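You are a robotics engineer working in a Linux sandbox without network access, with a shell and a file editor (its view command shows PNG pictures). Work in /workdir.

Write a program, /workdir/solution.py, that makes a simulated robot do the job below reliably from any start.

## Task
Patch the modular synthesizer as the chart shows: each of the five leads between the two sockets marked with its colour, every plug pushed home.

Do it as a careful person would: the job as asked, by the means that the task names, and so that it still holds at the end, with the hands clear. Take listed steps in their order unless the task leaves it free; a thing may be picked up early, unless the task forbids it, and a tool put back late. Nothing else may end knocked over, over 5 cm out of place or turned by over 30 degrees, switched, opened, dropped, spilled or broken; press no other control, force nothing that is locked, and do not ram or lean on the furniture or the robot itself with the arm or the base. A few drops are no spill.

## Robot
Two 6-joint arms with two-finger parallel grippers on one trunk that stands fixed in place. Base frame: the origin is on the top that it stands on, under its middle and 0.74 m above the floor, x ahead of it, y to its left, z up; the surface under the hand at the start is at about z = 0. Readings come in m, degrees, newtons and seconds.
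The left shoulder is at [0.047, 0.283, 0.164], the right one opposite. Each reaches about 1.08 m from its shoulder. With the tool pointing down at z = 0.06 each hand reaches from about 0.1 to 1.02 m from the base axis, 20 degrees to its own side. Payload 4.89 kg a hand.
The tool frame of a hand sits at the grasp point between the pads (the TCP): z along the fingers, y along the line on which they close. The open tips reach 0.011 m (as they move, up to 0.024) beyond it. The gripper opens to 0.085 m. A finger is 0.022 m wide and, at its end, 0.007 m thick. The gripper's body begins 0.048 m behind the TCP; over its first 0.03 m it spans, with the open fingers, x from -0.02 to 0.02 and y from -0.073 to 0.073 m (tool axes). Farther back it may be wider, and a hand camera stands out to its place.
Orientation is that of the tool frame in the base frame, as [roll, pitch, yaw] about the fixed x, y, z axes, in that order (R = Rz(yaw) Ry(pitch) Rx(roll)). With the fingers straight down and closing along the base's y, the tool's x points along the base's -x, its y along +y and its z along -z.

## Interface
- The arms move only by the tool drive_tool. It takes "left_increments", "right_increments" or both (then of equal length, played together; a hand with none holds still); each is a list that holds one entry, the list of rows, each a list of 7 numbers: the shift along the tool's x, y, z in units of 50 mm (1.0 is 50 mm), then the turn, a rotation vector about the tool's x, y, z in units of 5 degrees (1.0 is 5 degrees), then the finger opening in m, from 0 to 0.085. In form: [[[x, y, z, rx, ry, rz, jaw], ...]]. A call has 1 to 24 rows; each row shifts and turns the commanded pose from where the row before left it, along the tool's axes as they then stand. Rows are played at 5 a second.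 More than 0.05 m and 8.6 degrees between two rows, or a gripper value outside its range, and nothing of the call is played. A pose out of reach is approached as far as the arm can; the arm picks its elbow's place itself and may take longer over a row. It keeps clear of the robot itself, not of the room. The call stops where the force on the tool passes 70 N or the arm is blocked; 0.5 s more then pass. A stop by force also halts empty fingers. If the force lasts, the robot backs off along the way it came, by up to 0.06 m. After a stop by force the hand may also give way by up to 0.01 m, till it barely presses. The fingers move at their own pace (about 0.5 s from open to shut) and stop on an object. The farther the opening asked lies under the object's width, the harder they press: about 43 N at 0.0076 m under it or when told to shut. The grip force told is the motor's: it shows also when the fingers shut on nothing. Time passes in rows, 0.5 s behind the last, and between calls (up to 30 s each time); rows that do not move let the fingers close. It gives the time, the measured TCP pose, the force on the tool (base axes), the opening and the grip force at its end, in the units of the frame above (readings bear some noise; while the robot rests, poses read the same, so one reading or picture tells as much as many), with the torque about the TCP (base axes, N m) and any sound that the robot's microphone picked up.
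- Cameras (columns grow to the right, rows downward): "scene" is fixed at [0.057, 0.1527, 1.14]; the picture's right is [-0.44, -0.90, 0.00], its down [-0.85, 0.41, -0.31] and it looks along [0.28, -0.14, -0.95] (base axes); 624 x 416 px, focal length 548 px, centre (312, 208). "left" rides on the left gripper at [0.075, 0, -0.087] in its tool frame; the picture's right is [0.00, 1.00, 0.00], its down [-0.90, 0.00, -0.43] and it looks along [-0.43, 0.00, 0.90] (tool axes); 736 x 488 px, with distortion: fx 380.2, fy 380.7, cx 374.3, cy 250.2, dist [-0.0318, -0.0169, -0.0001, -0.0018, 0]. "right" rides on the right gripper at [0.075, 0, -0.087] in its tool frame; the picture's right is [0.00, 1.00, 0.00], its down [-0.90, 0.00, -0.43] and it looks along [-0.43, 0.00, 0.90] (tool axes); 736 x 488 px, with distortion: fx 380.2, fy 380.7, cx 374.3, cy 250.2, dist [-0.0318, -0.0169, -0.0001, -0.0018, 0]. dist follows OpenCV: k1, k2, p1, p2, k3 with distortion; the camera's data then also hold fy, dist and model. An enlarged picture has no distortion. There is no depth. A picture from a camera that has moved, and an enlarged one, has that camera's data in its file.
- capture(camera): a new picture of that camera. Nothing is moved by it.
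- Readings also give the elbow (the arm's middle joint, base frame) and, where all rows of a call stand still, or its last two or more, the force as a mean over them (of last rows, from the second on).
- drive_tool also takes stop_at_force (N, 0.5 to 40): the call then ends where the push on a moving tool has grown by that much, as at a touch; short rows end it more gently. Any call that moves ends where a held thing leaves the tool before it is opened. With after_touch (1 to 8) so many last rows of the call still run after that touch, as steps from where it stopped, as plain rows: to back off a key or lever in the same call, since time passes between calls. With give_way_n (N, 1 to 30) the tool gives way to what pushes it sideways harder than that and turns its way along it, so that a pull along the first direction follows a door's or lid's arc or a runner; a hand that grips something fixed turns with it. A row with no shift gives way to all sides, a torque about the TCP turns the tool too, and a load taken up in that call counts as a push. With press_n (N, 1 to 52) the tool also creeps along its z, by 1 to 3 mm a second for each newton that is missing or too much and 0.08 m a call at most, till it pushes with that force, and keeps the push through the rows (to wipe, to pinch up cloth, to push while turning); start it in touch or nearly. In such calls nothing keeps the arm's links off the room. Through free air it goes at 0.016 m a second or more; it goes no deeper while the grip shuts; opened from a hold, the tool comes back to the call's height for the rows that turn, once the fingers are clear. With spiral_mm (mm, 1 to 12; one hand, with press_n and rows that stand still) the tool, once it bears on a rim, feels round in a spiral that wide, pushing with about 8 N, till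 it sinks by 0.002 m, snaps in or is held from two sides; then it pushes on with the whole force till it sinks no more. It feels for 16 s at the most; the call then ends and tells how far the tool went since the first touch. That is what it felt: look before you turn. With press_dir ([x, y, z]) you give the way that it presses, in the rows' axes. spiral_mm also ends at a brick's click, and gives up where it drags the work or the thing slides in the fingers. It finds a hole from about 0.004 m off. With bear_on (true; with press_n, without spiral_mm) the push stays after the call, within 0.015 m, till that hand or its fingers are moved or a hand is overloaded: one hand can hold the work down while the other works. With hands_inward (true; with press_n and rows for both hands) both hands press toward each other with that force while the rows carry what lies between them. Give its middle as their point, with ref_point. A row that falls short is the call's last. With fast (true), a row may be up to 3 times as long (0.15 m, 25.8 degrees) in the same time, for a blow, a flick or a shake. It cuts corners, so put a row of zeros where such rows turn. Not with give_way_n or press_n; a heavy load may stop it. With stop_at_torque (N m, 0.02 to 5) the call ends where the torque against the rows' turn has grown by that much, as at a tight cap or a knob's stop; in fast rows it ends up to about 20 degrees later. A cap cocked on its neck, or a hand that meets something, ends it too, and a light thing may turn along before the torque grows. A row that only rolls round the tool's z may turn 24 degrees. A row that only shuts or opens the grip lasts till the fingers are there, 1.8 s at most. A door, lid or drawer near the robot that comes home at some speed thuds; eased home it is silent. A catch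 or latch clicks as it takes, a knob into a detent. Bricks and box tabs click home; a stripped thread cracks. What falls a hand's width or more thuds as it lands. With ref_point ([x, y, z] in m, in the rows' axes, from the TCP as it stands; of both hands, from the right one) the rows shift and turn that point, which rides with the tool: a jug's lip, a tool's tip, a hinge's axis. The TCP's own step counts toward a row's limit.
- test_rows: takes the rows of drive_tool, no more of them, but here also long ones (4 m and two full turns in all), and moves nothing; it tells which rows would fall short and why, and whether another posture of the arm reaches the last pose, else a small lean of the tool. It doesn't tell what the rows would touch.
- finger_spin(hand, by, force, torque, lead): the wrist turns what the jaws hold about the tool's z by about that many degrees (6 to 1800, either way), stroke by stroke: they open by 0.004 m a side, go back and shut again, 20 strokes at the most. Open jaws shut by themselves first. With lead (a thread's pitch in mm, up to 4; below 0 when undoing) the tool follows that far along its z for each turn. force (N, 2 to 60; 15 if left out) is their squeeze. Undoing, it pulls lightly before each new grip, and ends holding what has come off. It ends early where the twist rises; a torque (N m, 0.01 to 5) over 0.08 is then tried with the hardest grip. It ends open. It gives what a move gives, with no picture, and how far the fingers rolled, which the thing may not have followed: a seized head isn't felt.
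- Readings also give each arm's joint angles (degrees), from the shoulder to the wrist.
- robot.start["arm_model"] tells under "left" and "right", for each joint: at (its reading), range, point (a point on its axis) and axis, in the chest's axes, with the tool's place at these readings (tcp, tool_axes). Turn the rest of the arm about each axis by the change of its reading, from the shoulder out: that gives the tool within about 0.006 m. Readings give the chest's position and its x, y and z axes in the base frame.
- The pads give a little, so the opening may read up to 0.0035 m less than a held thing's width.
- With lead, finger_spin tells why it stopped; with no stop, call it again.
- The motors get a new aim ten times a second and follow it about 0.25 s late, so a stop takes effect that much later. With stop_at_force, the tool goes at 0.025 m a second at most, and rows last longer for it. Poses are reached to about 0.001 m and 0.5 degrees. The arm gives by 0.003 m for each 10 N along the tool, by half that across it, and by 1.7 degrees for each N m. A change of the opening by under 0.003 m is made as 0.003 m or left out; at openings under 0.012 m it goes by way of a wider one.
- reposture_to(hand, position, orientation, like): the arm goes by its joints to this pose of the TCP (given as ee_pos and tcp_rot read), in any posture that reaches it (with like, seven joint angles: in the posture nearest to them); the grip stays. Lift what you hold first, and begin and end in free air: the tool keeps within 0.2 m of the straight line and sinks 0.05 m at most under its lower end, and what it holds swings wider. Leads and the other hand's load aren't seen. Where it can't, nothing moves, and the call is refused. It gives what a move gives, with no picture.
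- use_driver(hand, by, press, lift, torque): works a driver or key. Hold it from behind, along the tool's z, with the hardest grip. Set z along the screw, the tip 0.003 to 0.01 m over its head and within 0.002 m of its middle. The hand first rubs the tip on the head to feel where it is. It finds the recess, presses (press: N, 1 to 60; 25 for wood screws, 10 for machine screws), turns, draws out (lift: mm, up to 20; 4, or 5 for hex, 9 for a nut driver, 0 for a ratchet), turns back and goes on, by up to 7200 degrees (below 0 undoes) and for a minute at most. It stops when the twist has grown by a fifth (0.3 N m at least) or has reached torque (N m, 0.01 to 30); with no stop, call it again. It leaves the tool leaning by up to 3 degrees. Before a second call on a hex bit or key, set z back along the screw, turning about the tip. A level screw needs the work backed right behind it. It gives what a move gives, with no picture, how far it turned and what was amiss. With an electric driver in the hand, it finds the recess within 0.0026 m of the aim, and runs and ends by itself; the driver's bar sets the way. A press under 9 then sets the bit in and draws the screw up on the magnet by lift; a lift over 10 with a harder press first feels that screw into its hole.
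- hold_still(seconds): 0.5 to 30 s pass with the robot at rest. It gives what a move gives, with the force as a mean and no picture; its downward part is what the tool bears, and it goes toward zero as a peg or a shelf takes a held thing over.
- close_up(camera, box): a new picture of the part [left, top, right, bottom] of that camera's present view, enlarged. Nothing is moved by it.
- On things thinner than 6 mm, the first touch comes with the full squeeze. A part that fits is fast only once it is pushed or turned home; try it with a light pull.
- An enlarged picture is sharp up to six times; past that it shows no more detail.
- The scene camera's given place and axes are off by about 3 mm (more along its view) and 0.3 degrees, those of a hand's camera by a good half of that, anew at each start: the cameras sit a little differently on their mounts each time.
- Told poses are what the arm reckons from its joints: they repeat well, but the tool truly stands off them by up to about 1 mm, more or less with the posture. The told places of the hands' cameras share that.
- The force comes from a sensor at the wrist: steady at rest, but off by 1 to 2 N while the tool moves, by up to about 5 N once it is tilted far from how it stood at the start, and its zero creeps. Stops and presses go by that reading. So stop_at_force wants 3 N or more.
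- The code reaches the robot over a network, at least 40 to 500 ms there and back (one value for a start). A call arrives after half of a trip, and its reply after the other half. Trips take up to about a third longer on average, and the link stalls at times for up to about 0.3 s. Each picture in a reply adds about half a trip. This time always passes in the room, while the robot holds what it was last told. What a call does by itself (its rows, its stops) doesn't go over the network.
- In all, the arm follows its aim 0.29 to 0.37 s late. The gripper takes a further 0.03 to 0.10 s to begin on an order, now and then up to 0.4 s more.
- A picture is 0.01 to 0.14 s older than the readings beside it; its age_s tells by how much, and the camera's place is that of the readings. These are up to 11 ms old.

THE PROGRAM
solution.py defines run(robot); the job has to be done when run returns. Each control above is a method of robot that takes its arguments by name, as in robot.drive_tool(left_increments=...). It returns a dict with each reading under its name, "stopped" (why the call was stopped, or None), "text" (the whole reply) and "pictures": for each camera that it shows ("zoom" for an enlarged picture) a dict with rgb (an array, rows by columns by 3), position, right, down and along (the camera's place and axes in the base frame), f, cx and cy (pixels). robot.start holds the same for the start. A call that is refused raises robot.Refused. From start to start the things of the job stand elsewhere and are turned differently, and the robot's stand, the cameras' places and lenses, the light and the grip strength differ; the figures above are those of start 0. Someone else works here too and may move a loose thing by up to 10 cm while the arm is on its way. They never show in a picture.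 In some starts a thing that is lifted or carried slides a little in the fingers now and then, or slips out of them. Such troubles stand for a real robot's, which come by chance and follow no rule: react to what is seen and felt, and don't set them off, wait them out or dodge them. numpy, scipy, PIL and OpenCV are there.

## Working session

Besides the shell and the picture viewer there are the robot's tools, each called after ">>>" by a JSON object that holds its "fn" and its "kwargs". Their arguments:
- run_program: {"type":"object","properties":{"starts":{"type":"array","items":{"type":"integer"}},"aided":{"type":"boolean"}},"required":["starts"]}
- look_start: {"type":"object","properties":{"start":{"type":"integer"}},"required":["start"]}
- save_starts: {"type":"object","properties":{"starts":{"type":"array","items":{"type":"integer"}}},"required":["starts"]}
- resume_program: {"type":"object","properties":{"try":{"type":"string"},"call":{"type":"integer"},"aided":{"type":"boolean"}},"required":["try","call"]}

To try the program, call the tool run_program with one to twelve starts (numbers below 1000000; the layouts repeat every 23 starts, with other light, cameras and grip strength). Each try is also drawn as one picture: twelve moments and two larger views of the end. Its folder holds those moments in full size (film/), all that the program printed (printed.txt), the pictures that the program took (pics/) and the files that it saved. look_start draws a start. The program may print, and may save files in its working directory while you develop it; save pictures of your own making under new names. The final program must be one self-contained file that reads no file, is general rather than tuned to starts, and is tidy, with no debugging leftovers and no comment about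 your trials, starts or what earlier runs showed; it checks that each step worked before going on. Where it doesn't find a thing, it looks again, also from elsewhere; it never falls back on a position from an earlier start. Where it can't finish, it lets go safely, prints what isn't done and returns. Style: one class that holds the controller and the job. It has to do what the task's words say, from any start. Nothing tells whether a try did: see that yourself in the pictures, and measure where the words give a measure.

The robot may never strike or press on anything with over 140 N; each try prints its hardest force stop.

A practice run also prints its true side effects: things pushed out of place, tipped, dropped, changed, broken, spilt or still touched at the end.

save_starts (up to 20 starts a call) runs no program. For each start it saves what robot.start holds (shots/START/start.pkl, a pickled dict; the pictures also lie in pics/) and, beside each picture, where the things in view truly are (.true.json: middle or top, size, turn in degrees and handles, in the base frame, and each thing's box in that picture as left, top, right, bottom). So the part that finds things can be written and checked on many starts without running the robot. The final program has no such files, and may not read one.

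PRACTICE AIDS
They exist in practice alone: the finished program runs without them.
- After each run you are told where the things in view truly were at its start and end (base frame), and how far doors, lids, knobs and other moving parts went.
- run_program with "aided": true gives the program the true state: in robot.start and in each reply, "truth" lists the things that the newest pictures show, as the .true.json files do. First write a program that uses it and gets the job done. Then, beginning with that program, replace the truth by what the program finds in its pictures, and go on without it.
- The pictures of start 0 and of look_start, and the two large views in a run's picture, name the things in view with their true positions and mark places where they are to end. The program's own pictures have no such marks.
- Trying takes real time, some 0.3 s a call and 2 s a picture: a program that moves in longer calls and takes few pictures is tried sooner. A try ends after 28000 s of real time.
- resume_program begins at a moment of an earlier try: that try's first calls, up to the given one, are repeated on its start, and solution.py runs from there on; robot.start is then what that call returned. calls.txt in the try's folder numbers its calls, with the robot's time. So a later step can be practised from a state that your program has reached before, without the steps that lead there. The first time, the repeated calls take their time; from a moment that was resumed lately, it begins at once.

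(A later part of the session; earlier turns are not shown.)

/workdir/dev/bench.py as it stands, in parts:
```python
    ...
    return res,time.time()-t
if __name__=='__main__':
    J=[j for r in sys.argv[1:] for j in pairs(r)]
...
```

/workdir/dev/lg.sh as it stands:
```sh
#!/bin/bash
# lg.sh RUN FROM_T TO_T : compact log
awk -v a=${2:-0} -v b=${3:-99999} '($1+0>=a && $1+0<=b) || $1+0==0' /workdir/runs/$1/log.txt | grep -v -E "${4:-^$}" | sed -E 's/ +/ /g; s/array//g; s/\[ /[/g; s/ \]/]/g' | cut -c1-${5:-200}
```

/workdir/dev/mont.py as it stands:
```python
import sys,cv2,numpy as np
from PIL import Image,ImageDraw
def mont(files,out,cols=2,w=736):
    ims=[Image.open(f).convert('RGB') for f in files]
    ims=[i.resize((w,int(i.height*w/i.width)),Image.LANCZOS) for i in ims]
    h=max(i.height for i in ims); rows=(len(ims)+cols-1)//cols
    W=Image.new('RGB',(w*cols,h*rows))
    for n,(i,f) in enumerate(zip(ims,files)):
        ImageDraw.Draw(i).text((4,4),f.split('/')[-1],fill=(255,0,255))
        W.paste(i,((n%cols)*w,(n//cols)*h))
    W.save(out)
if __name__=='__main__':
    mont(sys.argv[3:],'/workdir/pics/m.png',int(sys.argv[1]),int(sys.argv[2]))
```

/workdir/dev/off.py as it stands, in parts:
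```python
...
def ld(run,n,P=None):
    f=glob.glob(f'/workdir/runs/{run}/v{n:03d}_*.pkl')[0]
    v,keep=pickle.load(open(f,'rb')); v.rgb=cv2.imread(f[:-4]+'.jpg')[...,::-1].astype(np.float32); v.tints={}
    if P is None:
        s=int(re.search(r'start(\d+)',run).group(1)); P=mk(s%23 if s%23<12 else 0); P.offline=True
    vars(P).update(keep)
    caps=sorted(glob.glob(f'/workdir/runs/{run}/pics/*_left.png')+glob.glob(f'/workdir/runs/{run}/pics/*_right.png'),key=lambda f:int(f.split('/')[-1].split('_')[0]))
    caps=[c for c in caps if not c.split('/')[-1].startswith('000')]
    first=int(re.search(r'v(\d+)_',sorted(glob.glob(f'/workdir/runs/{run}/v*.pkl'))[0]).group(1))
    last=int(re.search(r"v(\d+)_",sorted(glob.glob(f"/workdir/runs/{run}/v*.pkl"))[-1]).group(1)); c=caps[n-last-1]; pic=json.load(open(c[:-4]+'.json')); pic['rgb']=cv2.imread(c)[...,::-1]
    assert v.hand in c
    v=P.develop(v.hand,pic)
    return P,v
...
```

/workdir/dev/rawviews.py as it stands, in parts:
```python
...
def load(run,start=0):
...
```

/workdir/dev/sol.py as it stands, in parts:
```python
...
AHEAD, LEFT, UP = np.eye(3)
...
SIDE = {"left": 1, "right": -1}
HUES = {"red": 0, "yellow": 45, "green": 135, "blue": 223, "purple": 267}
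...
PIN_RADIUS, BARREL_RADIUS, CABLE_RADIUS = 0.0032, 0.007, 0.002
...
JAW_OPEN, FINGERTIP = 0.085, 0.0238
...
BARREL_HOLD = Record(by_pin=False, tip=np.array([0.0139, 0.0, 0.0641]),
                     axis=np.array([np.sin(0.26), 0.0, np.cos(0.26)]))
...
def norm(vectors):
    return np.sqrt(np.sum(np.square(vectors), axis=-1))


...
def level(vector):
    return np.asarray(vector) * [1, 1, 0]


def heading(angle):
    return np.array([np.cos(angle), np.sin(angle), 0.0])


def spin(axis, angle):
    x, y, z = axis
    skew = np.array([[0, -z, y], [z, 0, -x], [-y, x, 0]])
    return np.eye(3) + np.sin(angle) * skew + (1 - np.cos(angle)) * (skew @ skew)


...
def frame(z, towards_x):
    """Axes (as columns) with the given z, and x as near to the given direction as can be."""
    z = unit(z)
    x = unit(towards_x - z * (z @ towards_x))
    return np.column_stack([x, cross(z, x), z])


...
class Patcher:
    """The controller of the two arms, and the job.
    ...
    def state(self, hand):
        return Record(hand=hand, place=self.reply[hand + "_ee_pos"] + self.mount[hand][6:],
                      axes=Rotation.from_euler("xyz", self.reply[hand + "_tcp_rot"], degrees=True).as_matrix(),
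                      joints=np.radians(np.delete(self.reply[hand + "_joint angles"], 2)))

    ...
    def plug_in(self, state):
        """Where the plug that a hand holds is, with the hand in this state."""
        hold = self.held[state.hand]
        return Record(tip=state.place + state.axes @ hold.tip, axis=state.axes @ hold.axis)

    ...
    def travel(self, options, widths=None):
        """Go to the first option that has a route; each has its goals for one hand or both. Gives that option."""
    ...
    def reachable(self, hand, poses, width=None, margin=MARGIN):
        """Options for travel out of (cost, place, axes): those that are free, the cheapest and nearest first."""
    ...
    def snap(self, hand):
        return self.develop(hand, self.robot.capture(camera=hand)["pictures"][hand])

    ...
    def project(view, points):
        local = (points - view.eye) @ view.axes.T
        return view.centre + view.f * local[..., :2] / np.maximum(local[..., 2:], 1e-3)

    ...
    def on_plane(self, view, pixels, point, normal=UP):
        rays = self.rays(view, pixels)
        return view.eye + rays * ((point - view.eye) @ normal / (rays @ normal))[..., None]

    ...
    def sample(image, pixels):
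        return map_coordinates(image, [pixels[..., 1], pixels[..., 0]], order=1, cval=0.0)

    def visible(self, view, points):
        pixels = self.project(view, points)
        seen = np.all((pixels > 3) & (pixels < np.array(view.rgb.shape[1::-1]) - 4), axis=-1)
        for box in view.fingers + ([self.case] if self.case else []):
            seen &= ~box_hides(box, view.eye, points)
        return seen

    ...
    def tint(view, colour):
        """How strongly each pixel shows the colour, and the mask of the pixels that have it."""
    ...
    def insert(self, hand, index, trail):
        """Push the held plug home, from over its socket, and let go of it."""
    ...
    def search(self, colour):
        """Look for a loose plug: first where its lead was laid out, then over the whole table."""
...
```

View /workdir/pics/m.png

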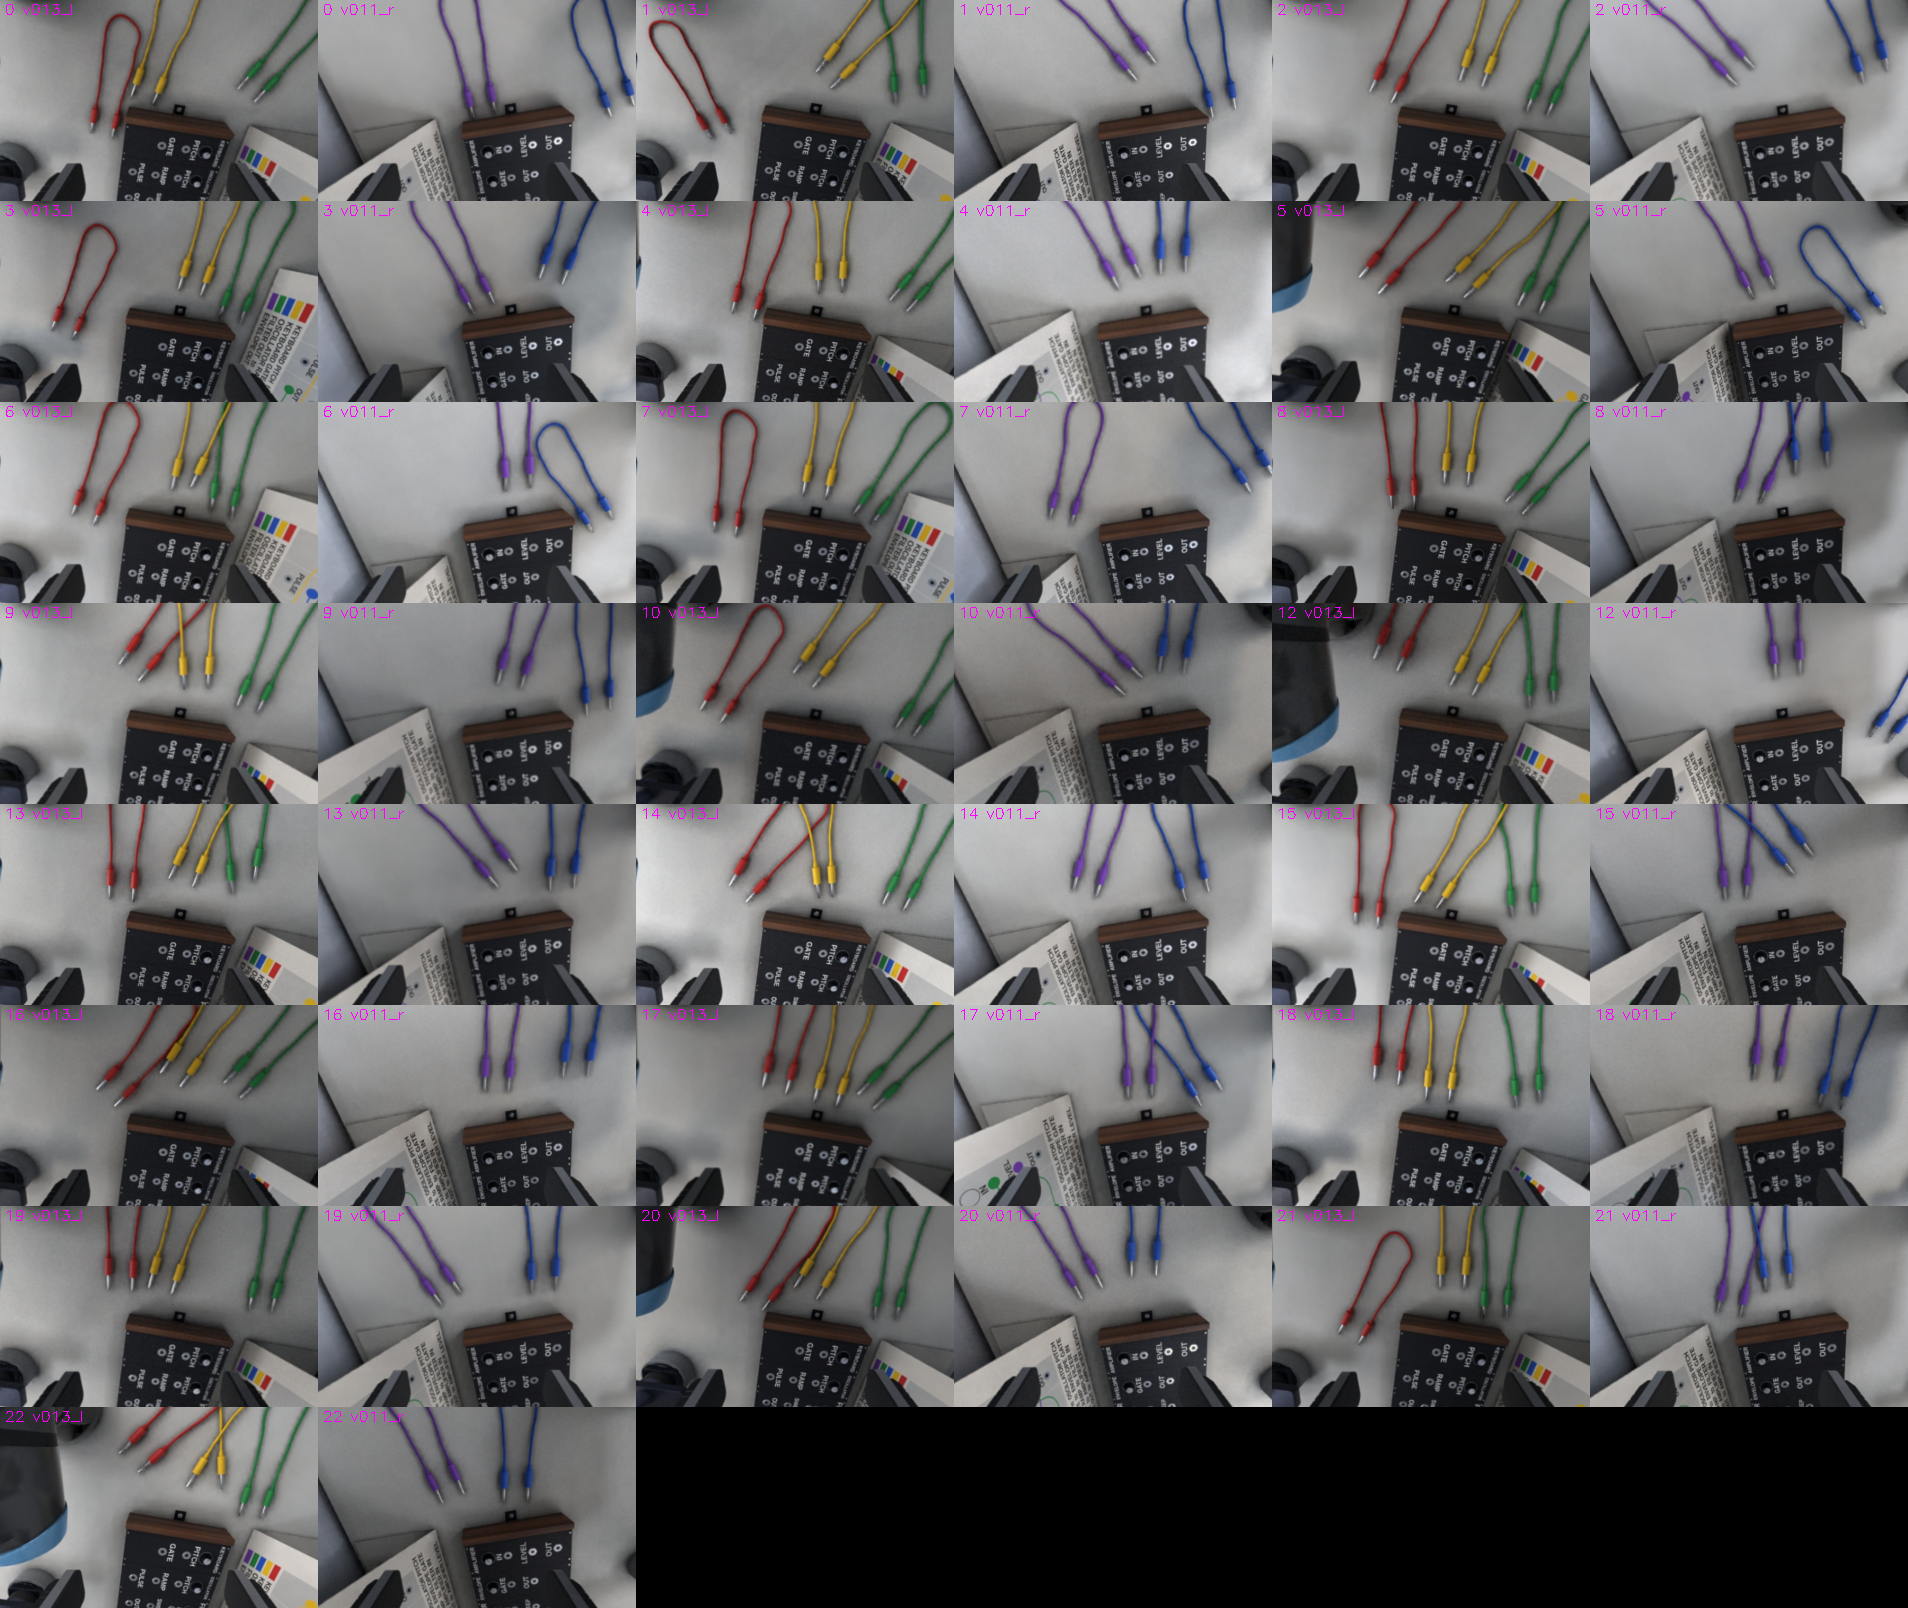

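```bash
cd /workdir; cat > dev/drag.py <<'E'
import glob,re,pickle,numpy as np,sys,collections
sys.path.insert(0,'dev')
from sol import *
rows=collections.defaultdict(list)
pat=sys.argv[1] if len(sys.argv)>1 else 'runs/0[45][0-9]_start*'
for d in sorted(glob.glob(pat)):
    n=int(re.search(r'start(\d+)',d).group(1))
    try: log=open(d+'/log.txt').read()
    except: continue
    m=re.search(r' loose (.*)',log)
    if not m: continue
    loose={c:[np.array([float(x) for x in re.findall(r'-?\d+\.?\d*',a)]) for a in re.findall(r'array\(\[(.*?)\]\)',s)] for c,s in re.findall(r"'(\w+)': \[((?:array\(.*?\)(?:, )?)*)\]",m.group(1))}
    first={}
    for c,p in re.findall(r'PICK \w+ (\w+) \[(.*?)\]',log):
        first.setdefault(c,np.array([float(x) for x in p.split()]))
    s=''.join(c[0].upper() if loose.get(c) and min(np.linalg.norm(p-q) for q in loose[c])>40 else c[0] for c,p in first.items())
    rows[n%23].append(f"{d[5:8]}:{n} {s} {log.count('SETBACK')}")
for l in sorted(rows): print(l,' | '.join(rows[l]))
E
dev/py dev/drag.py
```

```text
0 044:115 pgrby 0 | 053:138 pgrby 0
1 044:116 pgryb 0 | 053:139 pgryb 0
2 044:117 pgryb 0 | 053:140 pgryb 0
3 044:118 pgryb 12 | 053:141 pgrby 1
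4 044:119 pgryb 0 | 053:142 pgrby 0
5 044:120 pgryb 0 | 044:74 pgryb 0 | 044:97 pgryb 0 | 053:143 pgryb 0
6 044:121 pgrYb 0 | 053:144 pgrYb 0
7 044:122 P 314 | 053:145 pgryb 0
8 044:123 Pgrby 0 | 053:146 pgrby 0
9 053:147 pgrYb 0
10 053:148 pgrby 1
12 051:12 pgryb 1 | 055:150 pgrYb 1 | 055:35 pgryb 1
13 051:13 pgryB 0
14 051:14 pgryb 8
15 051:15 rpgBY 0 | 055:153 rpgBY 89 | 055:38 rpgbY 0 | 055:61 rpgBY 10 | 055:84 rpgBY 52
16 051:16 pgrby 0
17 051:17 pgryb 0
18 051:18 pgrby 0
19 051:19 pgrby 0
20 051:20 pgrby 0
21 051:21 rpgBy 2 | 055:159 rpgBy 1
22 051:22 pgryb 5 | 055:160 pgryB 5 | 055:45 pgryb 3
```

```bash
cd /workdir; cat dev/build.py; cat dev/ed.py | head -30; grep -n "def dump" -A22 dev/sol.py
```

```text
"""build.py [final] [extra.py]: join src/*.py into solution.py; lines ending in #D are dropped for the final."""
import sys,glob,re,os
os.chdir('/workdir')
final='final' in sys.argv
text=''.join(open(f).read() for f in sorted(glob.glob('src/*.py')))
if final: text=''.join(l for l in text.splitlines(True) if not l.rstrip().endswith('#D'))
else:
    text+=open('dev/trace.py').read()
    for f in sys.argv[1:]:
        if f.endswith('.py'): text+=open(f).read()
open('solution.py' if 'off' not in sys.argv else 'dev/sol.py','w').write(text)
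compile(text,'s','exec')
import re,glob
def sub(f,a,b):
    f=glob.glob('/workdir/src/%s*'%f)[0]; s=open(f).read(); assert s.count(a)==1,(f,s.count(a),a); open(f,'w').write(s.replace(a,b))
def method(name,text):
    """replace (or with empty text delete) a method wherever it is"""
    for f in sorted(glob.glob('/workdir/src/*.py')):
        s=open(f).read()
        m=re.search(r'(    @staticmethod\n)?    def %s\(.*?\n\n(?=    def |    @|    # ---|\Z)'%name,s,re.S)
        if m:
            open(f,'w').write(s[:m.start()]+(text.strip('\n')+'\n\n' if text else '')+s[m.end():]); return
    raise KeyError(name)
```

```bash
cd /workdir; cat dev/trace.py; cp -r src dev/src_055; cat > dev/cross.py <<'E'
import glob,re,pickle,numpy as np,sys,collections,cv2
sys.path.insert(0,'dev')
from sol import *
P=Patcher.__new__(Patcher)
def crossings(self, views, top, under):
    places = []
    steps = np.array([[reach * heading(angle) for reach in (0.007, -0.007, 0.011, -0.011,0.015,-0.015)] for angle in np.arange(24) * np.pi / 24])
    for view in views:
        rows, columns = np.nonzero(self.tint(view, top).mask)
        points = self.on_plane(view, np.column_stack([columns, rows]), 2 * CABLE_RADIUS * UP)
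        shown = self.sample(self.tint(view, under).mask, self.project(view, points[:, None, None] + steps)) > 0.5
        hits=(shown[...,:4].all(axis=2)|shown[...,2:].all(axis=2)).any(axis=1)
        hits &= self.visible(view,points)
        for point in points[hits]:
            near=[pl for pl in places if norm(point - pl[0]) < 0.02]
            if near: near[0][1]+=1
            else: places.append([point,1])
    return places
seen=set()
for d in sorted(glob.glob('runs/05[135]_start*')):
    n=int(re.search(r'start(\d+)',d).group(1))
    lines=open(d+'/log.txt').read().splitlines()
    snaps=[];done=[];out=[]
    for l in lines:
        m=re.search(r'snap (v\d+_.)',l)
        if m: snaps.append(m.group(1))
        m=re.search(r'PICK \w+ (\w+)',l)
        if m and m.group(1) not in done:
            c=m.group(1); done.append(c)
            views=[]
            for s in snaps[-2:]:
                v,keep=pickle.load(open(f'{d}/{s}.pkl','rb')); vars(P).update(keep); views.append(v)
                if v.rgb.dtype!=np.float32: v.rgb=v.rgb.astype(np.float32)
                v.tints={}
            for o in HUES:
                if o not in done:
                    a,b=crossings(P,views,o,c),crossings(P,views,c,o)
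                    if a or b: out.append(f"{snaps[-2][:4]} {c[0]}<{o[0]}{[k for _,k in a]} >{[k for _,k in b]}")
    print(n%23,d[5:],' | '.join(out))
E
dev/py dev/cross.py | sort -n
```

```text
# ---- development only
import re as _re, pickle as _pickle, time as _time
np.set_printoptions(precision=2, suppress=True, linewidth=200)
_LOG = None
def _log(self, *a):
    global _LOG
    if _LOG is None: _LOG = open('log.txt', 'w')
    _LOG.write('%6.1f ' % self.reply['time_s'] + _re.sub(r'np\.float\d+\((-?\d+\.?\d{0,2})\d*\)', r'\1', ' '.join('%.3f' % v if isinstance(v, (float, np.floating)) else str(v) for v in a)).replace('\n ', ' ') + '\n'); _LOG.flush()
Patcher.log = _log
Patcher.dump = lambda self, view: None
_N = [0]
_START = {}
def _dump(self, view):
    if getattr(self, 'offline', False) or not hasattr(self.robot, 'capture'): return
    _N[0] += 1
    name = 'v%03d_%s' % (_N[0], view.hand[0])
    img = np.clip(view.rgb, 0, 255).astype(np.uint8)
    cv2.imwrite(name + '.jpg', img[..., ::-1], [cv2.IMWRITE_JPEG_QUALITY, 95, cv2.IMWRITE_JPEG_SAMPLING_FACTOR, cv2.IMWRITE_JPEG_SAMPLING_FACTOR_444])
    keep = {k: v for k, v in vars(self).items() if k not in ('robot', 'shapes', 'loose', 'reply', 'arms', 'random')}
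    keep['reply'] = {k: v for k, v in self.reply.items() if k not in ('pictures', 'arm_model')}
    if not _START: _START.update({k: v for k, v in self.robot.start.items() if k != 'pictures'})
    keep['start'] = _START
    keep['loose'] = {c: [Record(tip=p.tip, axis=p.axis) for p in ps] for c, ps in self.loose.items()}
    _pickle.dump((Record(**{k: v for k, v in vars(view).items() if k not in ('rgb', 'tints')}), keep), open(name + '.pkl', 'wb'))
    view.name = name
    self.log('snap', name)
Patcher.dump = _dump
def _scene(self):
    if not SCENES: return
    p = self.robot.close_up(camera='scene', box=[130, 60, 490, 400])['pictures']['zoom']
    cv2.imwrite('s%04d.jpg' % self.reply['time_s'], p['rgb'][..., ::-1])
Patcher.scene = _scene
SCENES = TrueTraceback (most recent call last):
  File "/workdir/dev/cross.py", line 33, in <module>
    if v.rgb.dtype!=np.float32: v.rgb=v.rgb.astype(np.float32)
       ^^^^^
AttributeError: 'types.SimpleNamespace' object has no attribute 'rgb'
```

```bash
cd /workdir; sed -i "s|if v.rgb.dtype!=np.float32: v.rgb=v.rgb.astype(np.float32)|v.rgb=cv2.imread(f'{d}/{s}.jpg')[...,::-1].astype(np.float32)|" dev/cross.py; dev/py dev/cross.py | sort -n
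```

```text
0 053_start138 
1 053_start139 v031 g<y[34] >[41, 9]
2 053_start140 
3 053_start141 
4 053_start142 
5 053_start143 
6 053_start144 v031 g<y[5] >[18]
7 053_start145 
8 053_start146 v015 p<b[23, 42] >[2]
9 053_start147 v047 r<y[88, 64, 66] >[62, 25]
10 053_start148 
12 051_start12 v031 g<y[25] >[31, 9]
12 055_start150 v031 g<y[33] >[24, 6]
12 055_start35 v031 g<y[35] >[37, 6]
13 051_start13 v031 g<y[35, 3] >[46]
14 051_start14 v047 r<y[65, 63] >[]
15 051_start15 v031 p<b[52, 10] >[70, 5, 33] | v047 g<y[11, 3] >[38]
15 055_start153 v031 p<b[48, 2, 9] >[68, 6, 24] | v057 g<y[1, 1] >[14]
15 055_start38 v031 p<b[52, 14] >[77, 6, 30] | v051 g<y[7, 3] >[18]
15 055_start61 v031 p<b[51, 23, 1] >[77, 6, 39] | v047 g<y[25, 4] >[45]
15 055_start84 v038 p<b[48, 10] >[71, 3, 31] | v054 g<y[1, 2] >[21]
16 051_start16 
17 051_start17 v015 p<b[35] >[60, 1]
18 051_start18 
19 051_start19 
20 051_start20 v047 r<y[] >[7]
21 051_start21 v031 p<b[37, 11] >[31]
21 055_start159 v038 p<b[32, 15] >[31]
22 051_start22 v050 r<y[38] >[111, 100]
22 055_start160 v047 r<y[36] >[102, 105]
22 055_start45 v047 r<y[36] >[101, 99]
```

```bash
cd /workdir; cat > dev/cross2.py <<'E'
import glob,re,pickle,numpy as np,sys,collections,cv2
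sys.path.insert(0,'dev')
from sol import *
P=Patcher.__new__(Patcher)
cases=[('053_start139',31,'green','yellow'),('053_start144',31,'green','yellow'),('053_start146',15,'purple','blue'),('053_start147',47,'red','yellow'),('051_start12',31,'green','yellow'),('051_start13',31,'green','yellow'),('051_start14',47,'red','yellow'),('051_start15',31,'purple','blue'),('051_start15',47,'green','yellow'),('051_start17',15,'purple','blue'),('051_start21',31,'purple','blue'),('051_start22',50,'red','yellow')]
def load(run,n):
    f=glob.glob(f'runs/{run}/v{n:03d}_*.pkl')[0]
    v,keep=pickle.load(open(f,'rb')); vars(P).update(keep); v.rgb=cv2.imread(f[:-3]+'jpg')[...,::-1].astype(np.float32); v.tints={}
    return v
if __name__=='__main__':
  tiles=[]
  for run,n,a,b in cases:
    for k in (n,n+1):
        v=load(run,k)
        both=cv2.dilate(P.tint(v,a).mask,np.ones((7,7)))*cv2.dilate(P.tint(v,b).mask,np.ones((7,7)))
        r,c=np.nonzero(both); r,c=(int(np.clip(r.mean(),70,418)),int(np.clip(c.mean(),80,656))) if len(r) else (244,368)
        im=np.clip(v.rgb[r-70:r+70,c-80:c+80],0,255).astype(np.uint8)[...,::-1]
        im=cv2.resize(im,None,fx=2,fy=2,interpolation=cv2.INTER_CUBIC); cv2.putText(im,f'{run} {k}',(4,14),0,0.5,(255,0,255),1); tiles.append(im)
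  cv2.imwrite('pics/m.png',np.vstack([np.hstack(tiles[i:i+6]) for i in range(0,len(tiles),6)]))
E
dev/py dev/cross2.py
```

```text
(no output)
```

View /workdir/pics/m.png

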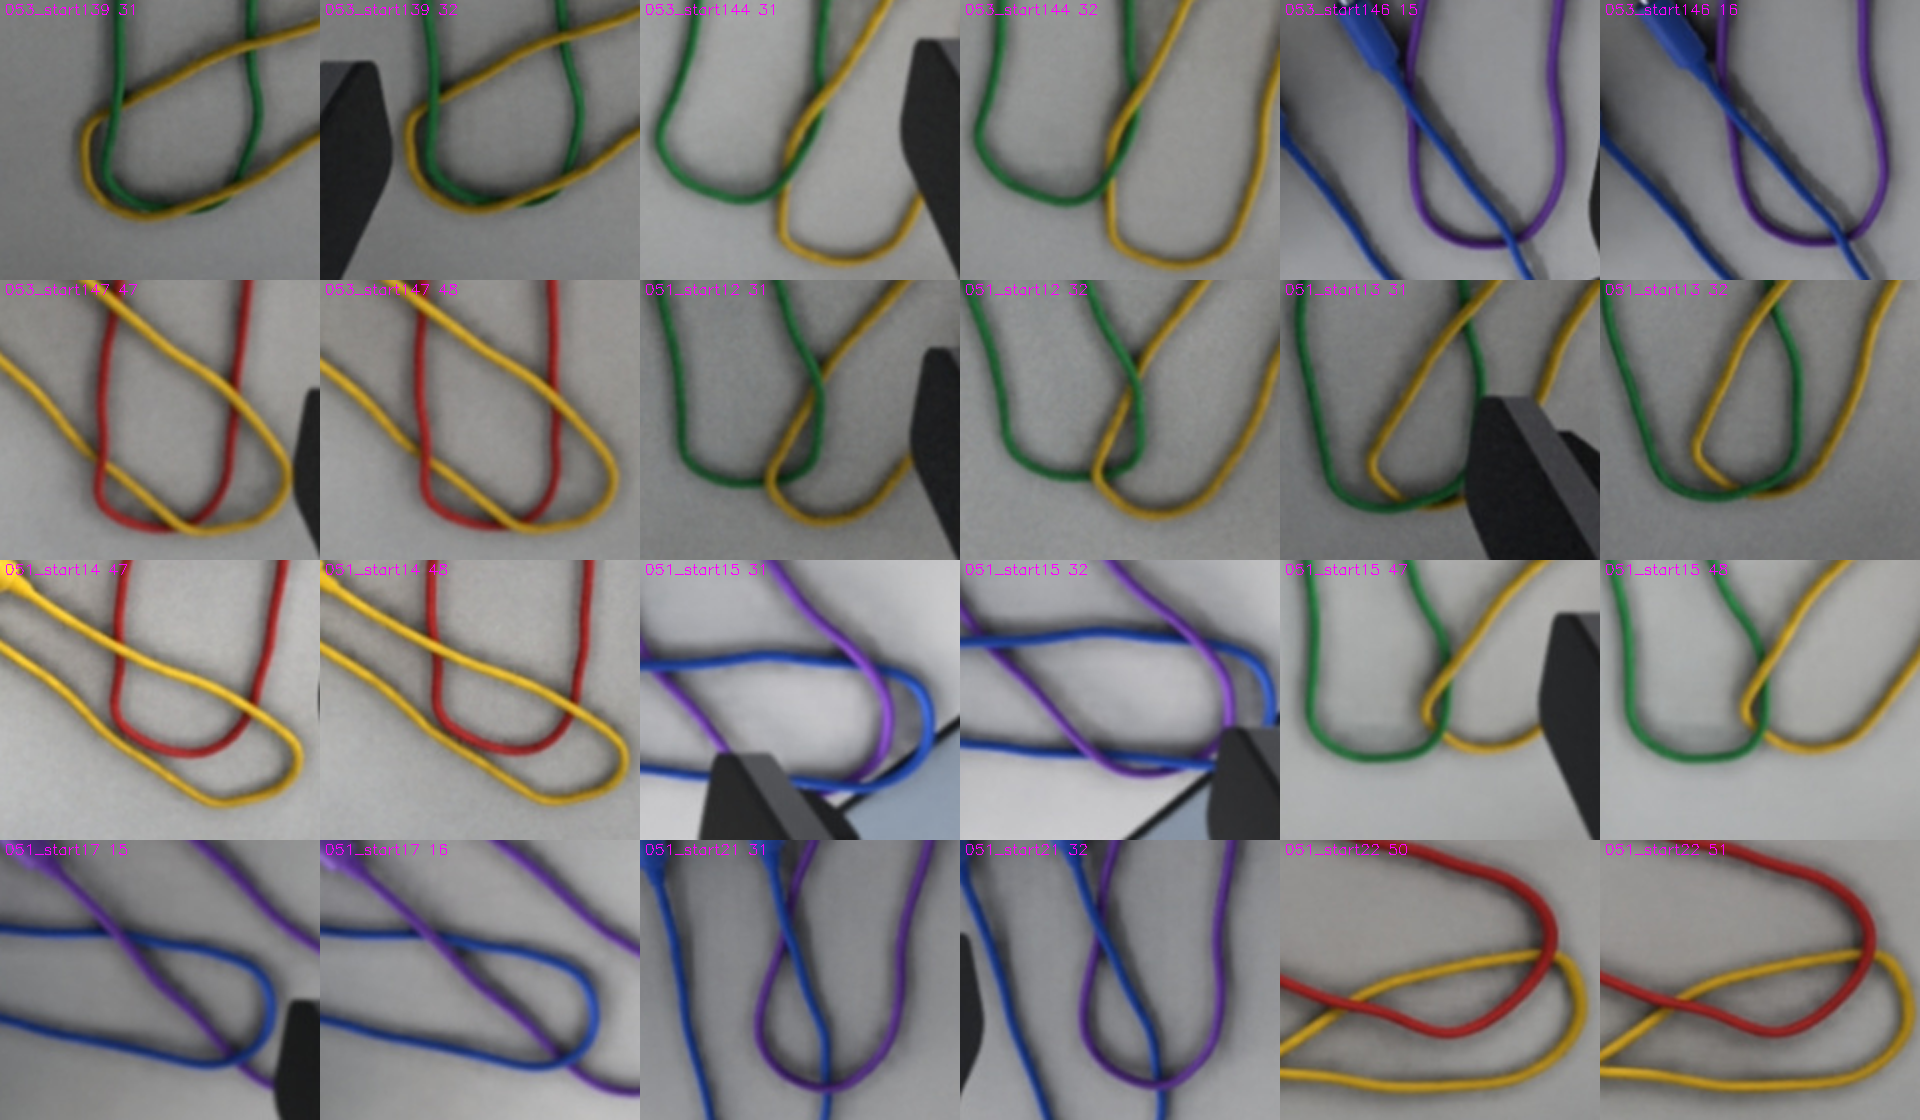

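```bash
cd /workdir; grep -n "" runs/055_start38/log.txt | grep -E "PICK|HANDOVER|snap|LAY|jaw" | sed -n 48,66p | cut -c1-120; sed -n 1,135p src/2_arms.py | grep -n "def " ; grep -n capture runs/055_start38/calls.txt | sed -n 33,37p | cut -c1-100
```

```text
194: 334.1   jaw left 0.000 0.006 30.100 [0.  0.5 4. ]
198: 346.7 HANDOVER left [ 450.25 -300.15  229.83] [ 0.    0.85 -0.53]
200: 349.2 snap v034_r
202: 351.2 snap v035_r
206: 356.3   jaw right 0.000 0.014 31.100 [-1.3 -1.3  1.5]
207: 357.5   jaw left 0.030 0.030 0.000 [-0.5 -1.8 -0.9]
212: 383.5 LAY 0.264 1 [ 0.17 -0.98  0.  ] -1.000
219: 408.5 snap v036_r
225: 428.1   jaw right 0.028 0.028 0.000 [ 0.4 -0.2  0. ]
226: 430.6 snap v037_r
230: 446.9 snap v038_r
232: 449.2 snap v039_r
240: 463.7 snap v040_l
242: 465.7 snap v041_l
253: 480.8 snap v042_r
255: 483.0 snap v043_r
266: 488.0 snap v044_r
268: 489.9 snap v045_r
274: 489.9 PICK right purple [ 498.3  -258.97    7.  ] [0.97 0.24 0.  ]
4:    def build_arm(model, chest):
28:    def chain(self, hand, joints):
39:    def posture(self, hand, place, axes):
72:    def state(self, hand):
77:    def width(self, hand):
80:    def lost(self, hand):
83:    def force(self, hand):
87:    def finger_root(width):
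92:    def finger_boxes(self, hand):
102:    def hand_spheres(self, width):
123:    def spheres(self, state, width=None):
158:158 328.8 s capture
166:166 349.3 s capture
168:168 351.3 s capture
185:185 408.6 s capture
202:202 430.8 s capture
```

```bash
cd /workdir; dev/py dev/resume.py 055_start38 14 "
p.park('left')
p.fetch('purple')
giver=next(h for h in HANDS if p.held[h]); p.hand_over(giver); hand=OTHER[giver]
s=p.state(hand); tip=p.plug_in(s).tip
side=SIDE[giver]*LEFT
poses=[(abs(d-0.42)+abs(l), level(tip)+d*spin(UP,a)@side+z*UP, frame(-spin(UP,a)@side+l*UP,UP)) for d in (0.42,0.36,0.5) for l in (0.1,-0.1,-0.3) for z in (0.3,0.36) for a in (0,0.4,-0.4)]
p.travel(p.reachable(giver,poses,JAW_OPEN),{giver:JAW_OPEN})
p.snap(giver)
for z in (0.36,0.48,0.56,0.64,0.72,0.8):
    s=p.state(hand); rise=(z-p.plug_in(s).tip[2])*UP
    p.travel(p.reachable(hand,[(norm(sh),s.place+rise+sh,s.axes) for sh in (0*UP,0.06*AHEAD,-0.06*AHEAD,0.06*LEFT)]))
    p.snap(giver)
p.snap(giver)
"
```

```text
33 74.5 s capture
```

>>> {"fn": "resume_program", "kwargs": {"try": "runs/055_start38", "call": 33}}

```text
start 38: the program ran to its end; ended at 137 s after 36 calls; force stops 0; side effects: patch purple a is still touched; picture: runs/056_start38/film.png
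truly, at the start (base frame, m): red patch lead middle [0.193, 0.301, 0.003]; red patch plug middle [0.165, 0.174, 0.007], turned 31.0 degrees; red patch plug middle [0.213, 0.173, 0.007], turned 166.0 degrees; yellow patch lead middle [0.366, 0.359, 0.005]; yellow patch plug middle [0.297, 0.242, 0.007], turned 156.0 degrees; yellow patch plug middle [0.344, 0.238, 0.007], turned 158.0 degrees; blue patch lead middle [0.412, -0.454, 0.005]; blue patch plug middle [0.32, -0.365, 0.007], turned 32.0 degrees; blue patch plug middle [0.357, -0.335, 0.007], turned 44.0 degrees; green patch lead middle [0.454, 0.371, 0.005]; green patch plug middle [0.479, 0.246, 0.007], turned -161.0 degrees; green patch plug middle [0.525, 0.26, 0.007], turned 25.0 degrees; purple patch lead middle [0.435, -0.437, 0.005]; purple patch plug middle [0.431, -0.309, 0.007], turned -13.0 degrees; purple patch plug middle [0.478, -0.313, 0.007], turned 175.0 degrees; patch chart middle [0.629, -0.051, 0.133], turned -89.0 degrees
truly, at the end (base frame, m): red patch lead middle [0.193, 0.301, 0.003]; red patch plug middle [0.165, 0.174, 0.007], turned 31.0 degrees; red patch plug middle [0.213, 0.173, 0.007], turned 166.0 degrees; yellow patch lead middle [0.366, 0.359, 0.005]; yellow patch plug middle [0.297, 0.242, 0.007], turned 156.0 degrees; yellow patch plug middle [0.344, 0.238, 0.007], turned 158.0 degrees; blue patch lead middle [0.444, -0.441, 0.007]; blue patch plug middle [0.287, -0.4, 0.007], turned -110.0 degrees; blue patch plug middle [0.596, -0.412, 0.007], turned 99.0 degrees; green patch lead middle [0.454, 0.371, 0.005]; green patch plug middle [0.479, 0.246, 0.007], turned -161.0 degrees; green patch plug middle [0.525, 0.26, 0.007], turned 25.0 degrees; purple patch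 lead middle [0.449, -0.407, 0.518]; purple patch plug middle [0.448, -0.328, 0.659], turned 74.0 degrees; purple patch plug middle [0.475, -0.42, 0.297], turned -75.0 degrees; patch chart middle [0.629, -0.051, 0.133], turned -89.0 degrees
RuntimeError('no free way was found')
{}
```

```bash
cd /workdir; grep -E "PICK|HAND|snap| at " runs/056_start38/log.txt | tail -14 | cut -c1-110; python3 dev/mont.py 3 620 $(ls runs/056_start38/v*.jpg | tail -6)
```

```text
 112.8 snap v019_r
 114.7   at right [ 448.44 -393.43  309.8 ] err [ 0.06 -0.06 -0.3 ] 0.286 F [ 0.1 -0.6  1.2] w 0.040 j [-39. -
 116.7   at right [ 448.24 -352.33  266.7 ] err [-0.35 -0.14  0.23] 0.168 F [ 0.2 -0.4  1.4] w 0.040 j [-34. -
 121.1   at left [ 448.76 -258.67  319.4 ] err [-0.15  0.58 -0.54] 0.222 F [-0.9 -1.4 -1. ] w 0.030 j [ 43.  2
 128.3   at left [447.86 202.23 300.3 ] err [-0.49  0.25  0.3 ] 0.313 F [-1.1 -2.7 -0.7] w 0.085 j [-24.  -2. 
 128.3 snap v020_l
 130.5   at right [ 448.64 -352.03  397.4 ] err [0.3  0.3  0.19] 0.100 F [ 0.4  0.  -0.1] w 0.014 j [-34. -14.
 130.5 snap v021_l
 132.5   at right [ 448.34 -352.33  517.5 ] err [-0.3  -0.3   0.29] 0.079 F [ 0.2  0.2 -0.3] w 0.014 j [-34. -
 132.5 snap v022_l
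 134.3   at right [ 448.64 -352.03  596.5 ] err [ 0.3   0.3  -0.71] 0.079 F [ 0.1 -0.4  0.3] w 0.014 j [-34.  
 134.3 snap v023_l
 136.6   at right [ 447.64 -351.73  677.5 ] err [-1.    0.3   0.29] 0.000 F [-0.2 -0.3  0.1] w 0.014 j [-34.  
 136.6 snap v024_l
```

View /workdir/pics/m.png

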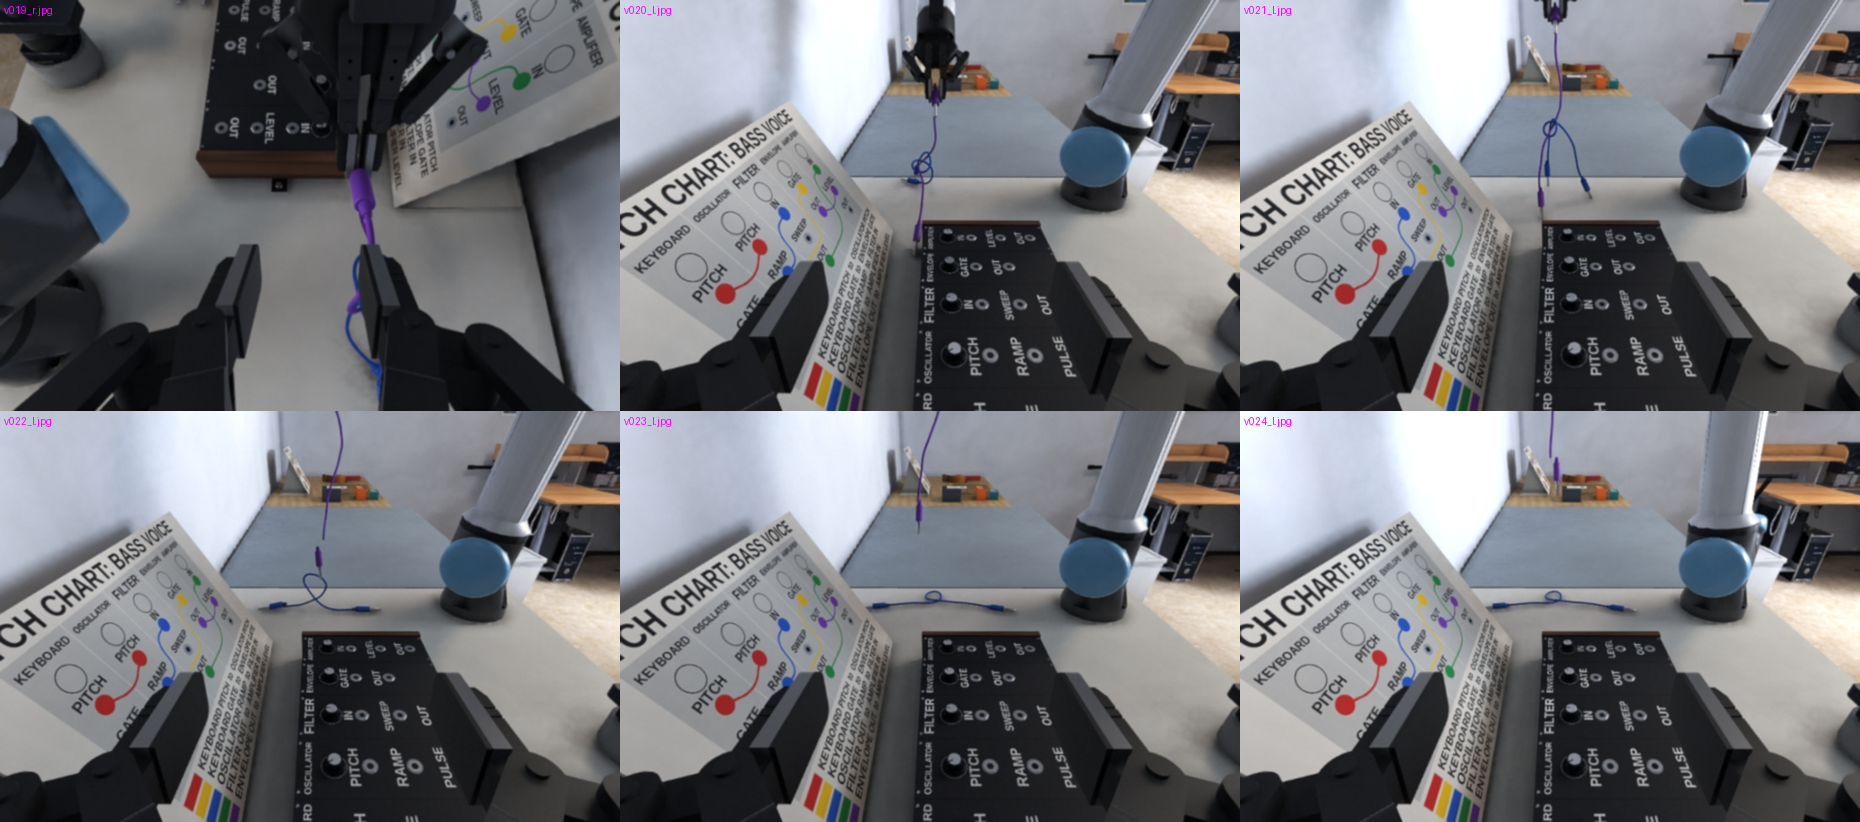

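```bash
cd /workdir; dev/lg.sh 055_start84 489 546 'xx' 130; awk '$2>486 && $2<530' runs/055_start84/calls.txt | cut -c1-80;  dev/lg.sh 055_start153 365 420 'xx' 130; awk '$2>368 && $2<400' runs/055_start153/calls.txt | cut -c1-80
```

```text
 489.0 at right [364.37 -412.69 335.43] err [0.07 -0.17 -0.38] 0.364 F [0.4 -2.4 0.2] w 0.040 j [-51. -22. 110. 52. 64. 31.] D 0
 489.0 snap v042_r
 489.0 seen (1.0, 22, ([2.51, 0.23, 3.02]), ([-0. , 0. , 0.03]))
 491.4 at right [400.07 -391.89 309.83] err [0.61 0.28 -0.16] 0.286 F [-0.9 -2.1 0.3] w 0.040 j [-43. -19. 112. 62. 61. 39.] D 0
 493.6 at right [399.37 -352.59 265.23] err [-0.25 -0.12 0.23] 0.364 F [-0.1 -1.7 0.3] w 0.040 j [-38. -21. 121. 72. 58. 44.] D 0
 494.9 jaw right 0.000 0.014 42.900 [0.7 -2.5 1.]
 496.3 jaw left 0.030 0.030 0.100 [2.2 -1.5 -1.1]
 498.6 at left [400.23 -259.91 319.07] err [0.77 -0.34 -0.06] 0.000 F [1.5 -1.2 -1.8] w 0.030 j [46. 22. 79. 125. 69. -39.] D 0
 506.2 at left [359.93 540.39 360.67] err [-0.07 0.39 0.67] 0.347 F [0.4 -1.3 -0.1] w 0.085 j [-46. -27. 108. 81. 90. 44.] D 0
 517.5 at right [400.07 -353.09 519.13] err [0.6 -0.8 0.03] 0.100 F [-0.2 -2. -1.5] w 0.014 j [-38. -16. 79. 36. 58. 44.] D 0
 522.8 at right [374.17 -376.69 546.03] err [-0.19 -0.5 0.29] 0.323 F [0.2 0.8 -0.6] w 0.014 j [-6. -20. 78. 63. 104. 74.] D 0
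 522.8 LAY 0.264 1 [0.17 -0.98 0.] -1.000
 527.0 at right [373.47 -376.09 465.33] err [-0.89 0.1 -0.41] 0.464 F [0.2 0.4 0.2] w 0.014 j [-6. -24. 93. 73. 104. 74.] D 0
 533.2 at right [372.77 -366.79 336.23] err [0.14 -0.45 0.49] 0.218 F [0.4 0.2 0.8] w 0.014 j [-3. -28. 114. 90. 105. 76.] D 0
 538.9 at right [357.57 -277.89 265.33] err [0.57 -0.18 -0.41] 0.218 F [0.6 0. 0.4] w 0.014 j [13. -22. 121. 97. 105. 93.] D 0
 545.0 at right [336.37 -158.99 226.03] err [0.21 0.54 -0.14] 0.155 F [0.5 -0.1 0.4] w 0.014 j [32. -11. 117. 101. 104. 113.] D 0
 545.0 INSERT right purple 1 [336.72 -162.66 60.43] [0.17 -0.98 0.]
209 486.4 s drive_tool
210 486.8 s capture
211 489.0 s drive_tool
212 489.3 s capture
213 491.4 s drive_tool
214 493.6 s drive_tool
215 494.9 s drive_tool
216 496.3 s drive_tool
217 498.6 s drive_tool
218 504.6 s drive_tool
219 506.2 s drive_tool
220 517.5 s drive_tool
221 519.5 s drive_tool
222 521.4 s drive_tool
223 522.8 s drive_tool
224 527.0 s drive_tool
 369.9 at left [399.61 -301.6 251.03] err [-0.39 -0.22 -0.37] 0.101 F [-0.8 -0.4 -0.7] w 0.006 j [49. 29. 78. 133. 70. -37.] D 0
 369.9 meeting -0.259
 369.9 HANDOVER left [399.61 -300.22 229.63] [0. 0.85 -0.52]
 372.5 at right [434.09 -413.3 334.87] err [-0.32 -0.3 -0.21] 0.178 F [-1.3 -1.8 3.1] w 0.040 j [-42. -12. 105. 60. 59. 38.] D 0
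 372.5 snap v034_r
 374.8 at right [364.89 -412.7 335.27] err [0.48 0.17 0.19] 0.309 F [-0.8 -1.4 3.] w 0.040 j [-50. -22. 110. 52. 64. 31.] D 0
 374.8 snap v035_r
 374.8 seen (0.95, 21, ([2.81, 0.95, 1.33]), ([-0. , 0. , 0.03]))
 376.9 at right [399.89 -391.2 309.97] err [-0.1 0.92 0.28] 0.309 F [-1.5 -1.1 2.6] w 0.040 j [-43. -19. 112. 62. 60. 38.] D 0
 379.0 at right [400.39 -352.8 265.17] err [0.13 -0.95 -0.04] 0.512 F [-1.2 -1.9 3.4] w 0.040 j [-38. -21. 121. 72. 58. 44.] D 0
 380.3 jaw right 0.000 0.014 31.200 [-1.4 -2.4 3.2]
 381.6 jaw left 0.030 0.030 0.100 [-1. 0.1 -0.4]
 383.7 at left [399.61 -259. 319.43] err [-0.07 0.68 0.26] 0.000 F [-0.2 -0.2 -0.4] w 0.030 j [46. 22. 79. 125. 69. -39.] D 0
 392.4 at left [360.41 540.2 360.03] err [0.41 0.2 0.03] 0.224 F [0.3 0.1 0.1] w 0.085 j [-46. -27. 108. 81. 90. 44.] D 0
 403.5 at right [399.89 -353.3 518.27] err [-0.6 -0.5 0.13] 0.000 F [-1.3 -1.4 1.2] w 0.014 j [-38. -16. 80. 35. 58. 44.] D 0
 408.5 at right [374.09 -376.9 545.87] err [0.64 -0.43 -0.42] 0.128 F [0.7 0.3 -2.3] w 0.014 j [-5. -19. 78. 62. 105. 74.] D 0
 408.5 LAY 0.264 0 [0.17 -0.98 0.] -1.000
 412.6 at right [373.49 -375.8 466.27] err [0.04 0.67 -0.02] 0.128 F [0.2 0.5 -1.5] w 0.014 j [-5. -24. 93. 73. 105. 74.] D 0
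 418.8 at right [371.59 -367. 336.47] err [-0.12 -0.38 0.18] 0.203 F [0.6 -0.3 -1.] w 0.014 j [-4. -28. 114. 90. 105. 76.] D 0
165 369.9 s drive_tool
166 372.5 s drive_tool
167 372.7 s capture
168 374.8 s drive_tool
169 375.0 s capture
170 376.9 s drive_tool
171 379.0 s drive_tool
172 380.3 s drive_tool
173 381.6 s drive_tool
174 383.7 s drive_tool
175 389.8 s drive_tool
176 390.9 s drive_tool
177 392.4 s drive_tool
```

```bash
cd /workdir; cat > /tmp/exp1.txt <<'E'
p.reply=robot.start; giver,hand='left','right'
p.held={'left':None,'right':Record(colour='purple',by_pin=False,tip=BARREL_HOLD.tip,axis=BARREL_HOLD.axis)}
p.jaw={'left':0.03,'right':0.0}
s=p.state(hand); tip=p.plug_in(s).tip
side=SIDE[giver]*LEFT
poses=[(abs(d-0.42)+abs(l), level(tip)+d*spin(UP,a)@side+z*UP, frame(-spin(UP,a)@side+l*UP,UP)) for d in (0.42,0.36,0.5) for l in (0.1,-0.1,-0.3) for z in (0.3,0.36) for a in (0,0.4,-0.4)]
p.travel(p.reachable(giver,poses,JAW_OPEN),{giver:JAW_OPEN})
p.snap(giver)
old=p.play
def play(way,**o):
    r=old(way,**o); p.snap(giver); return r
p.play=play
E
dev/py dev/resume.py 055_start84 42 "$(cat /tmp/exp1.txt)
p.lay_out(hand)"
```

```text
212 489.3 s capture
```

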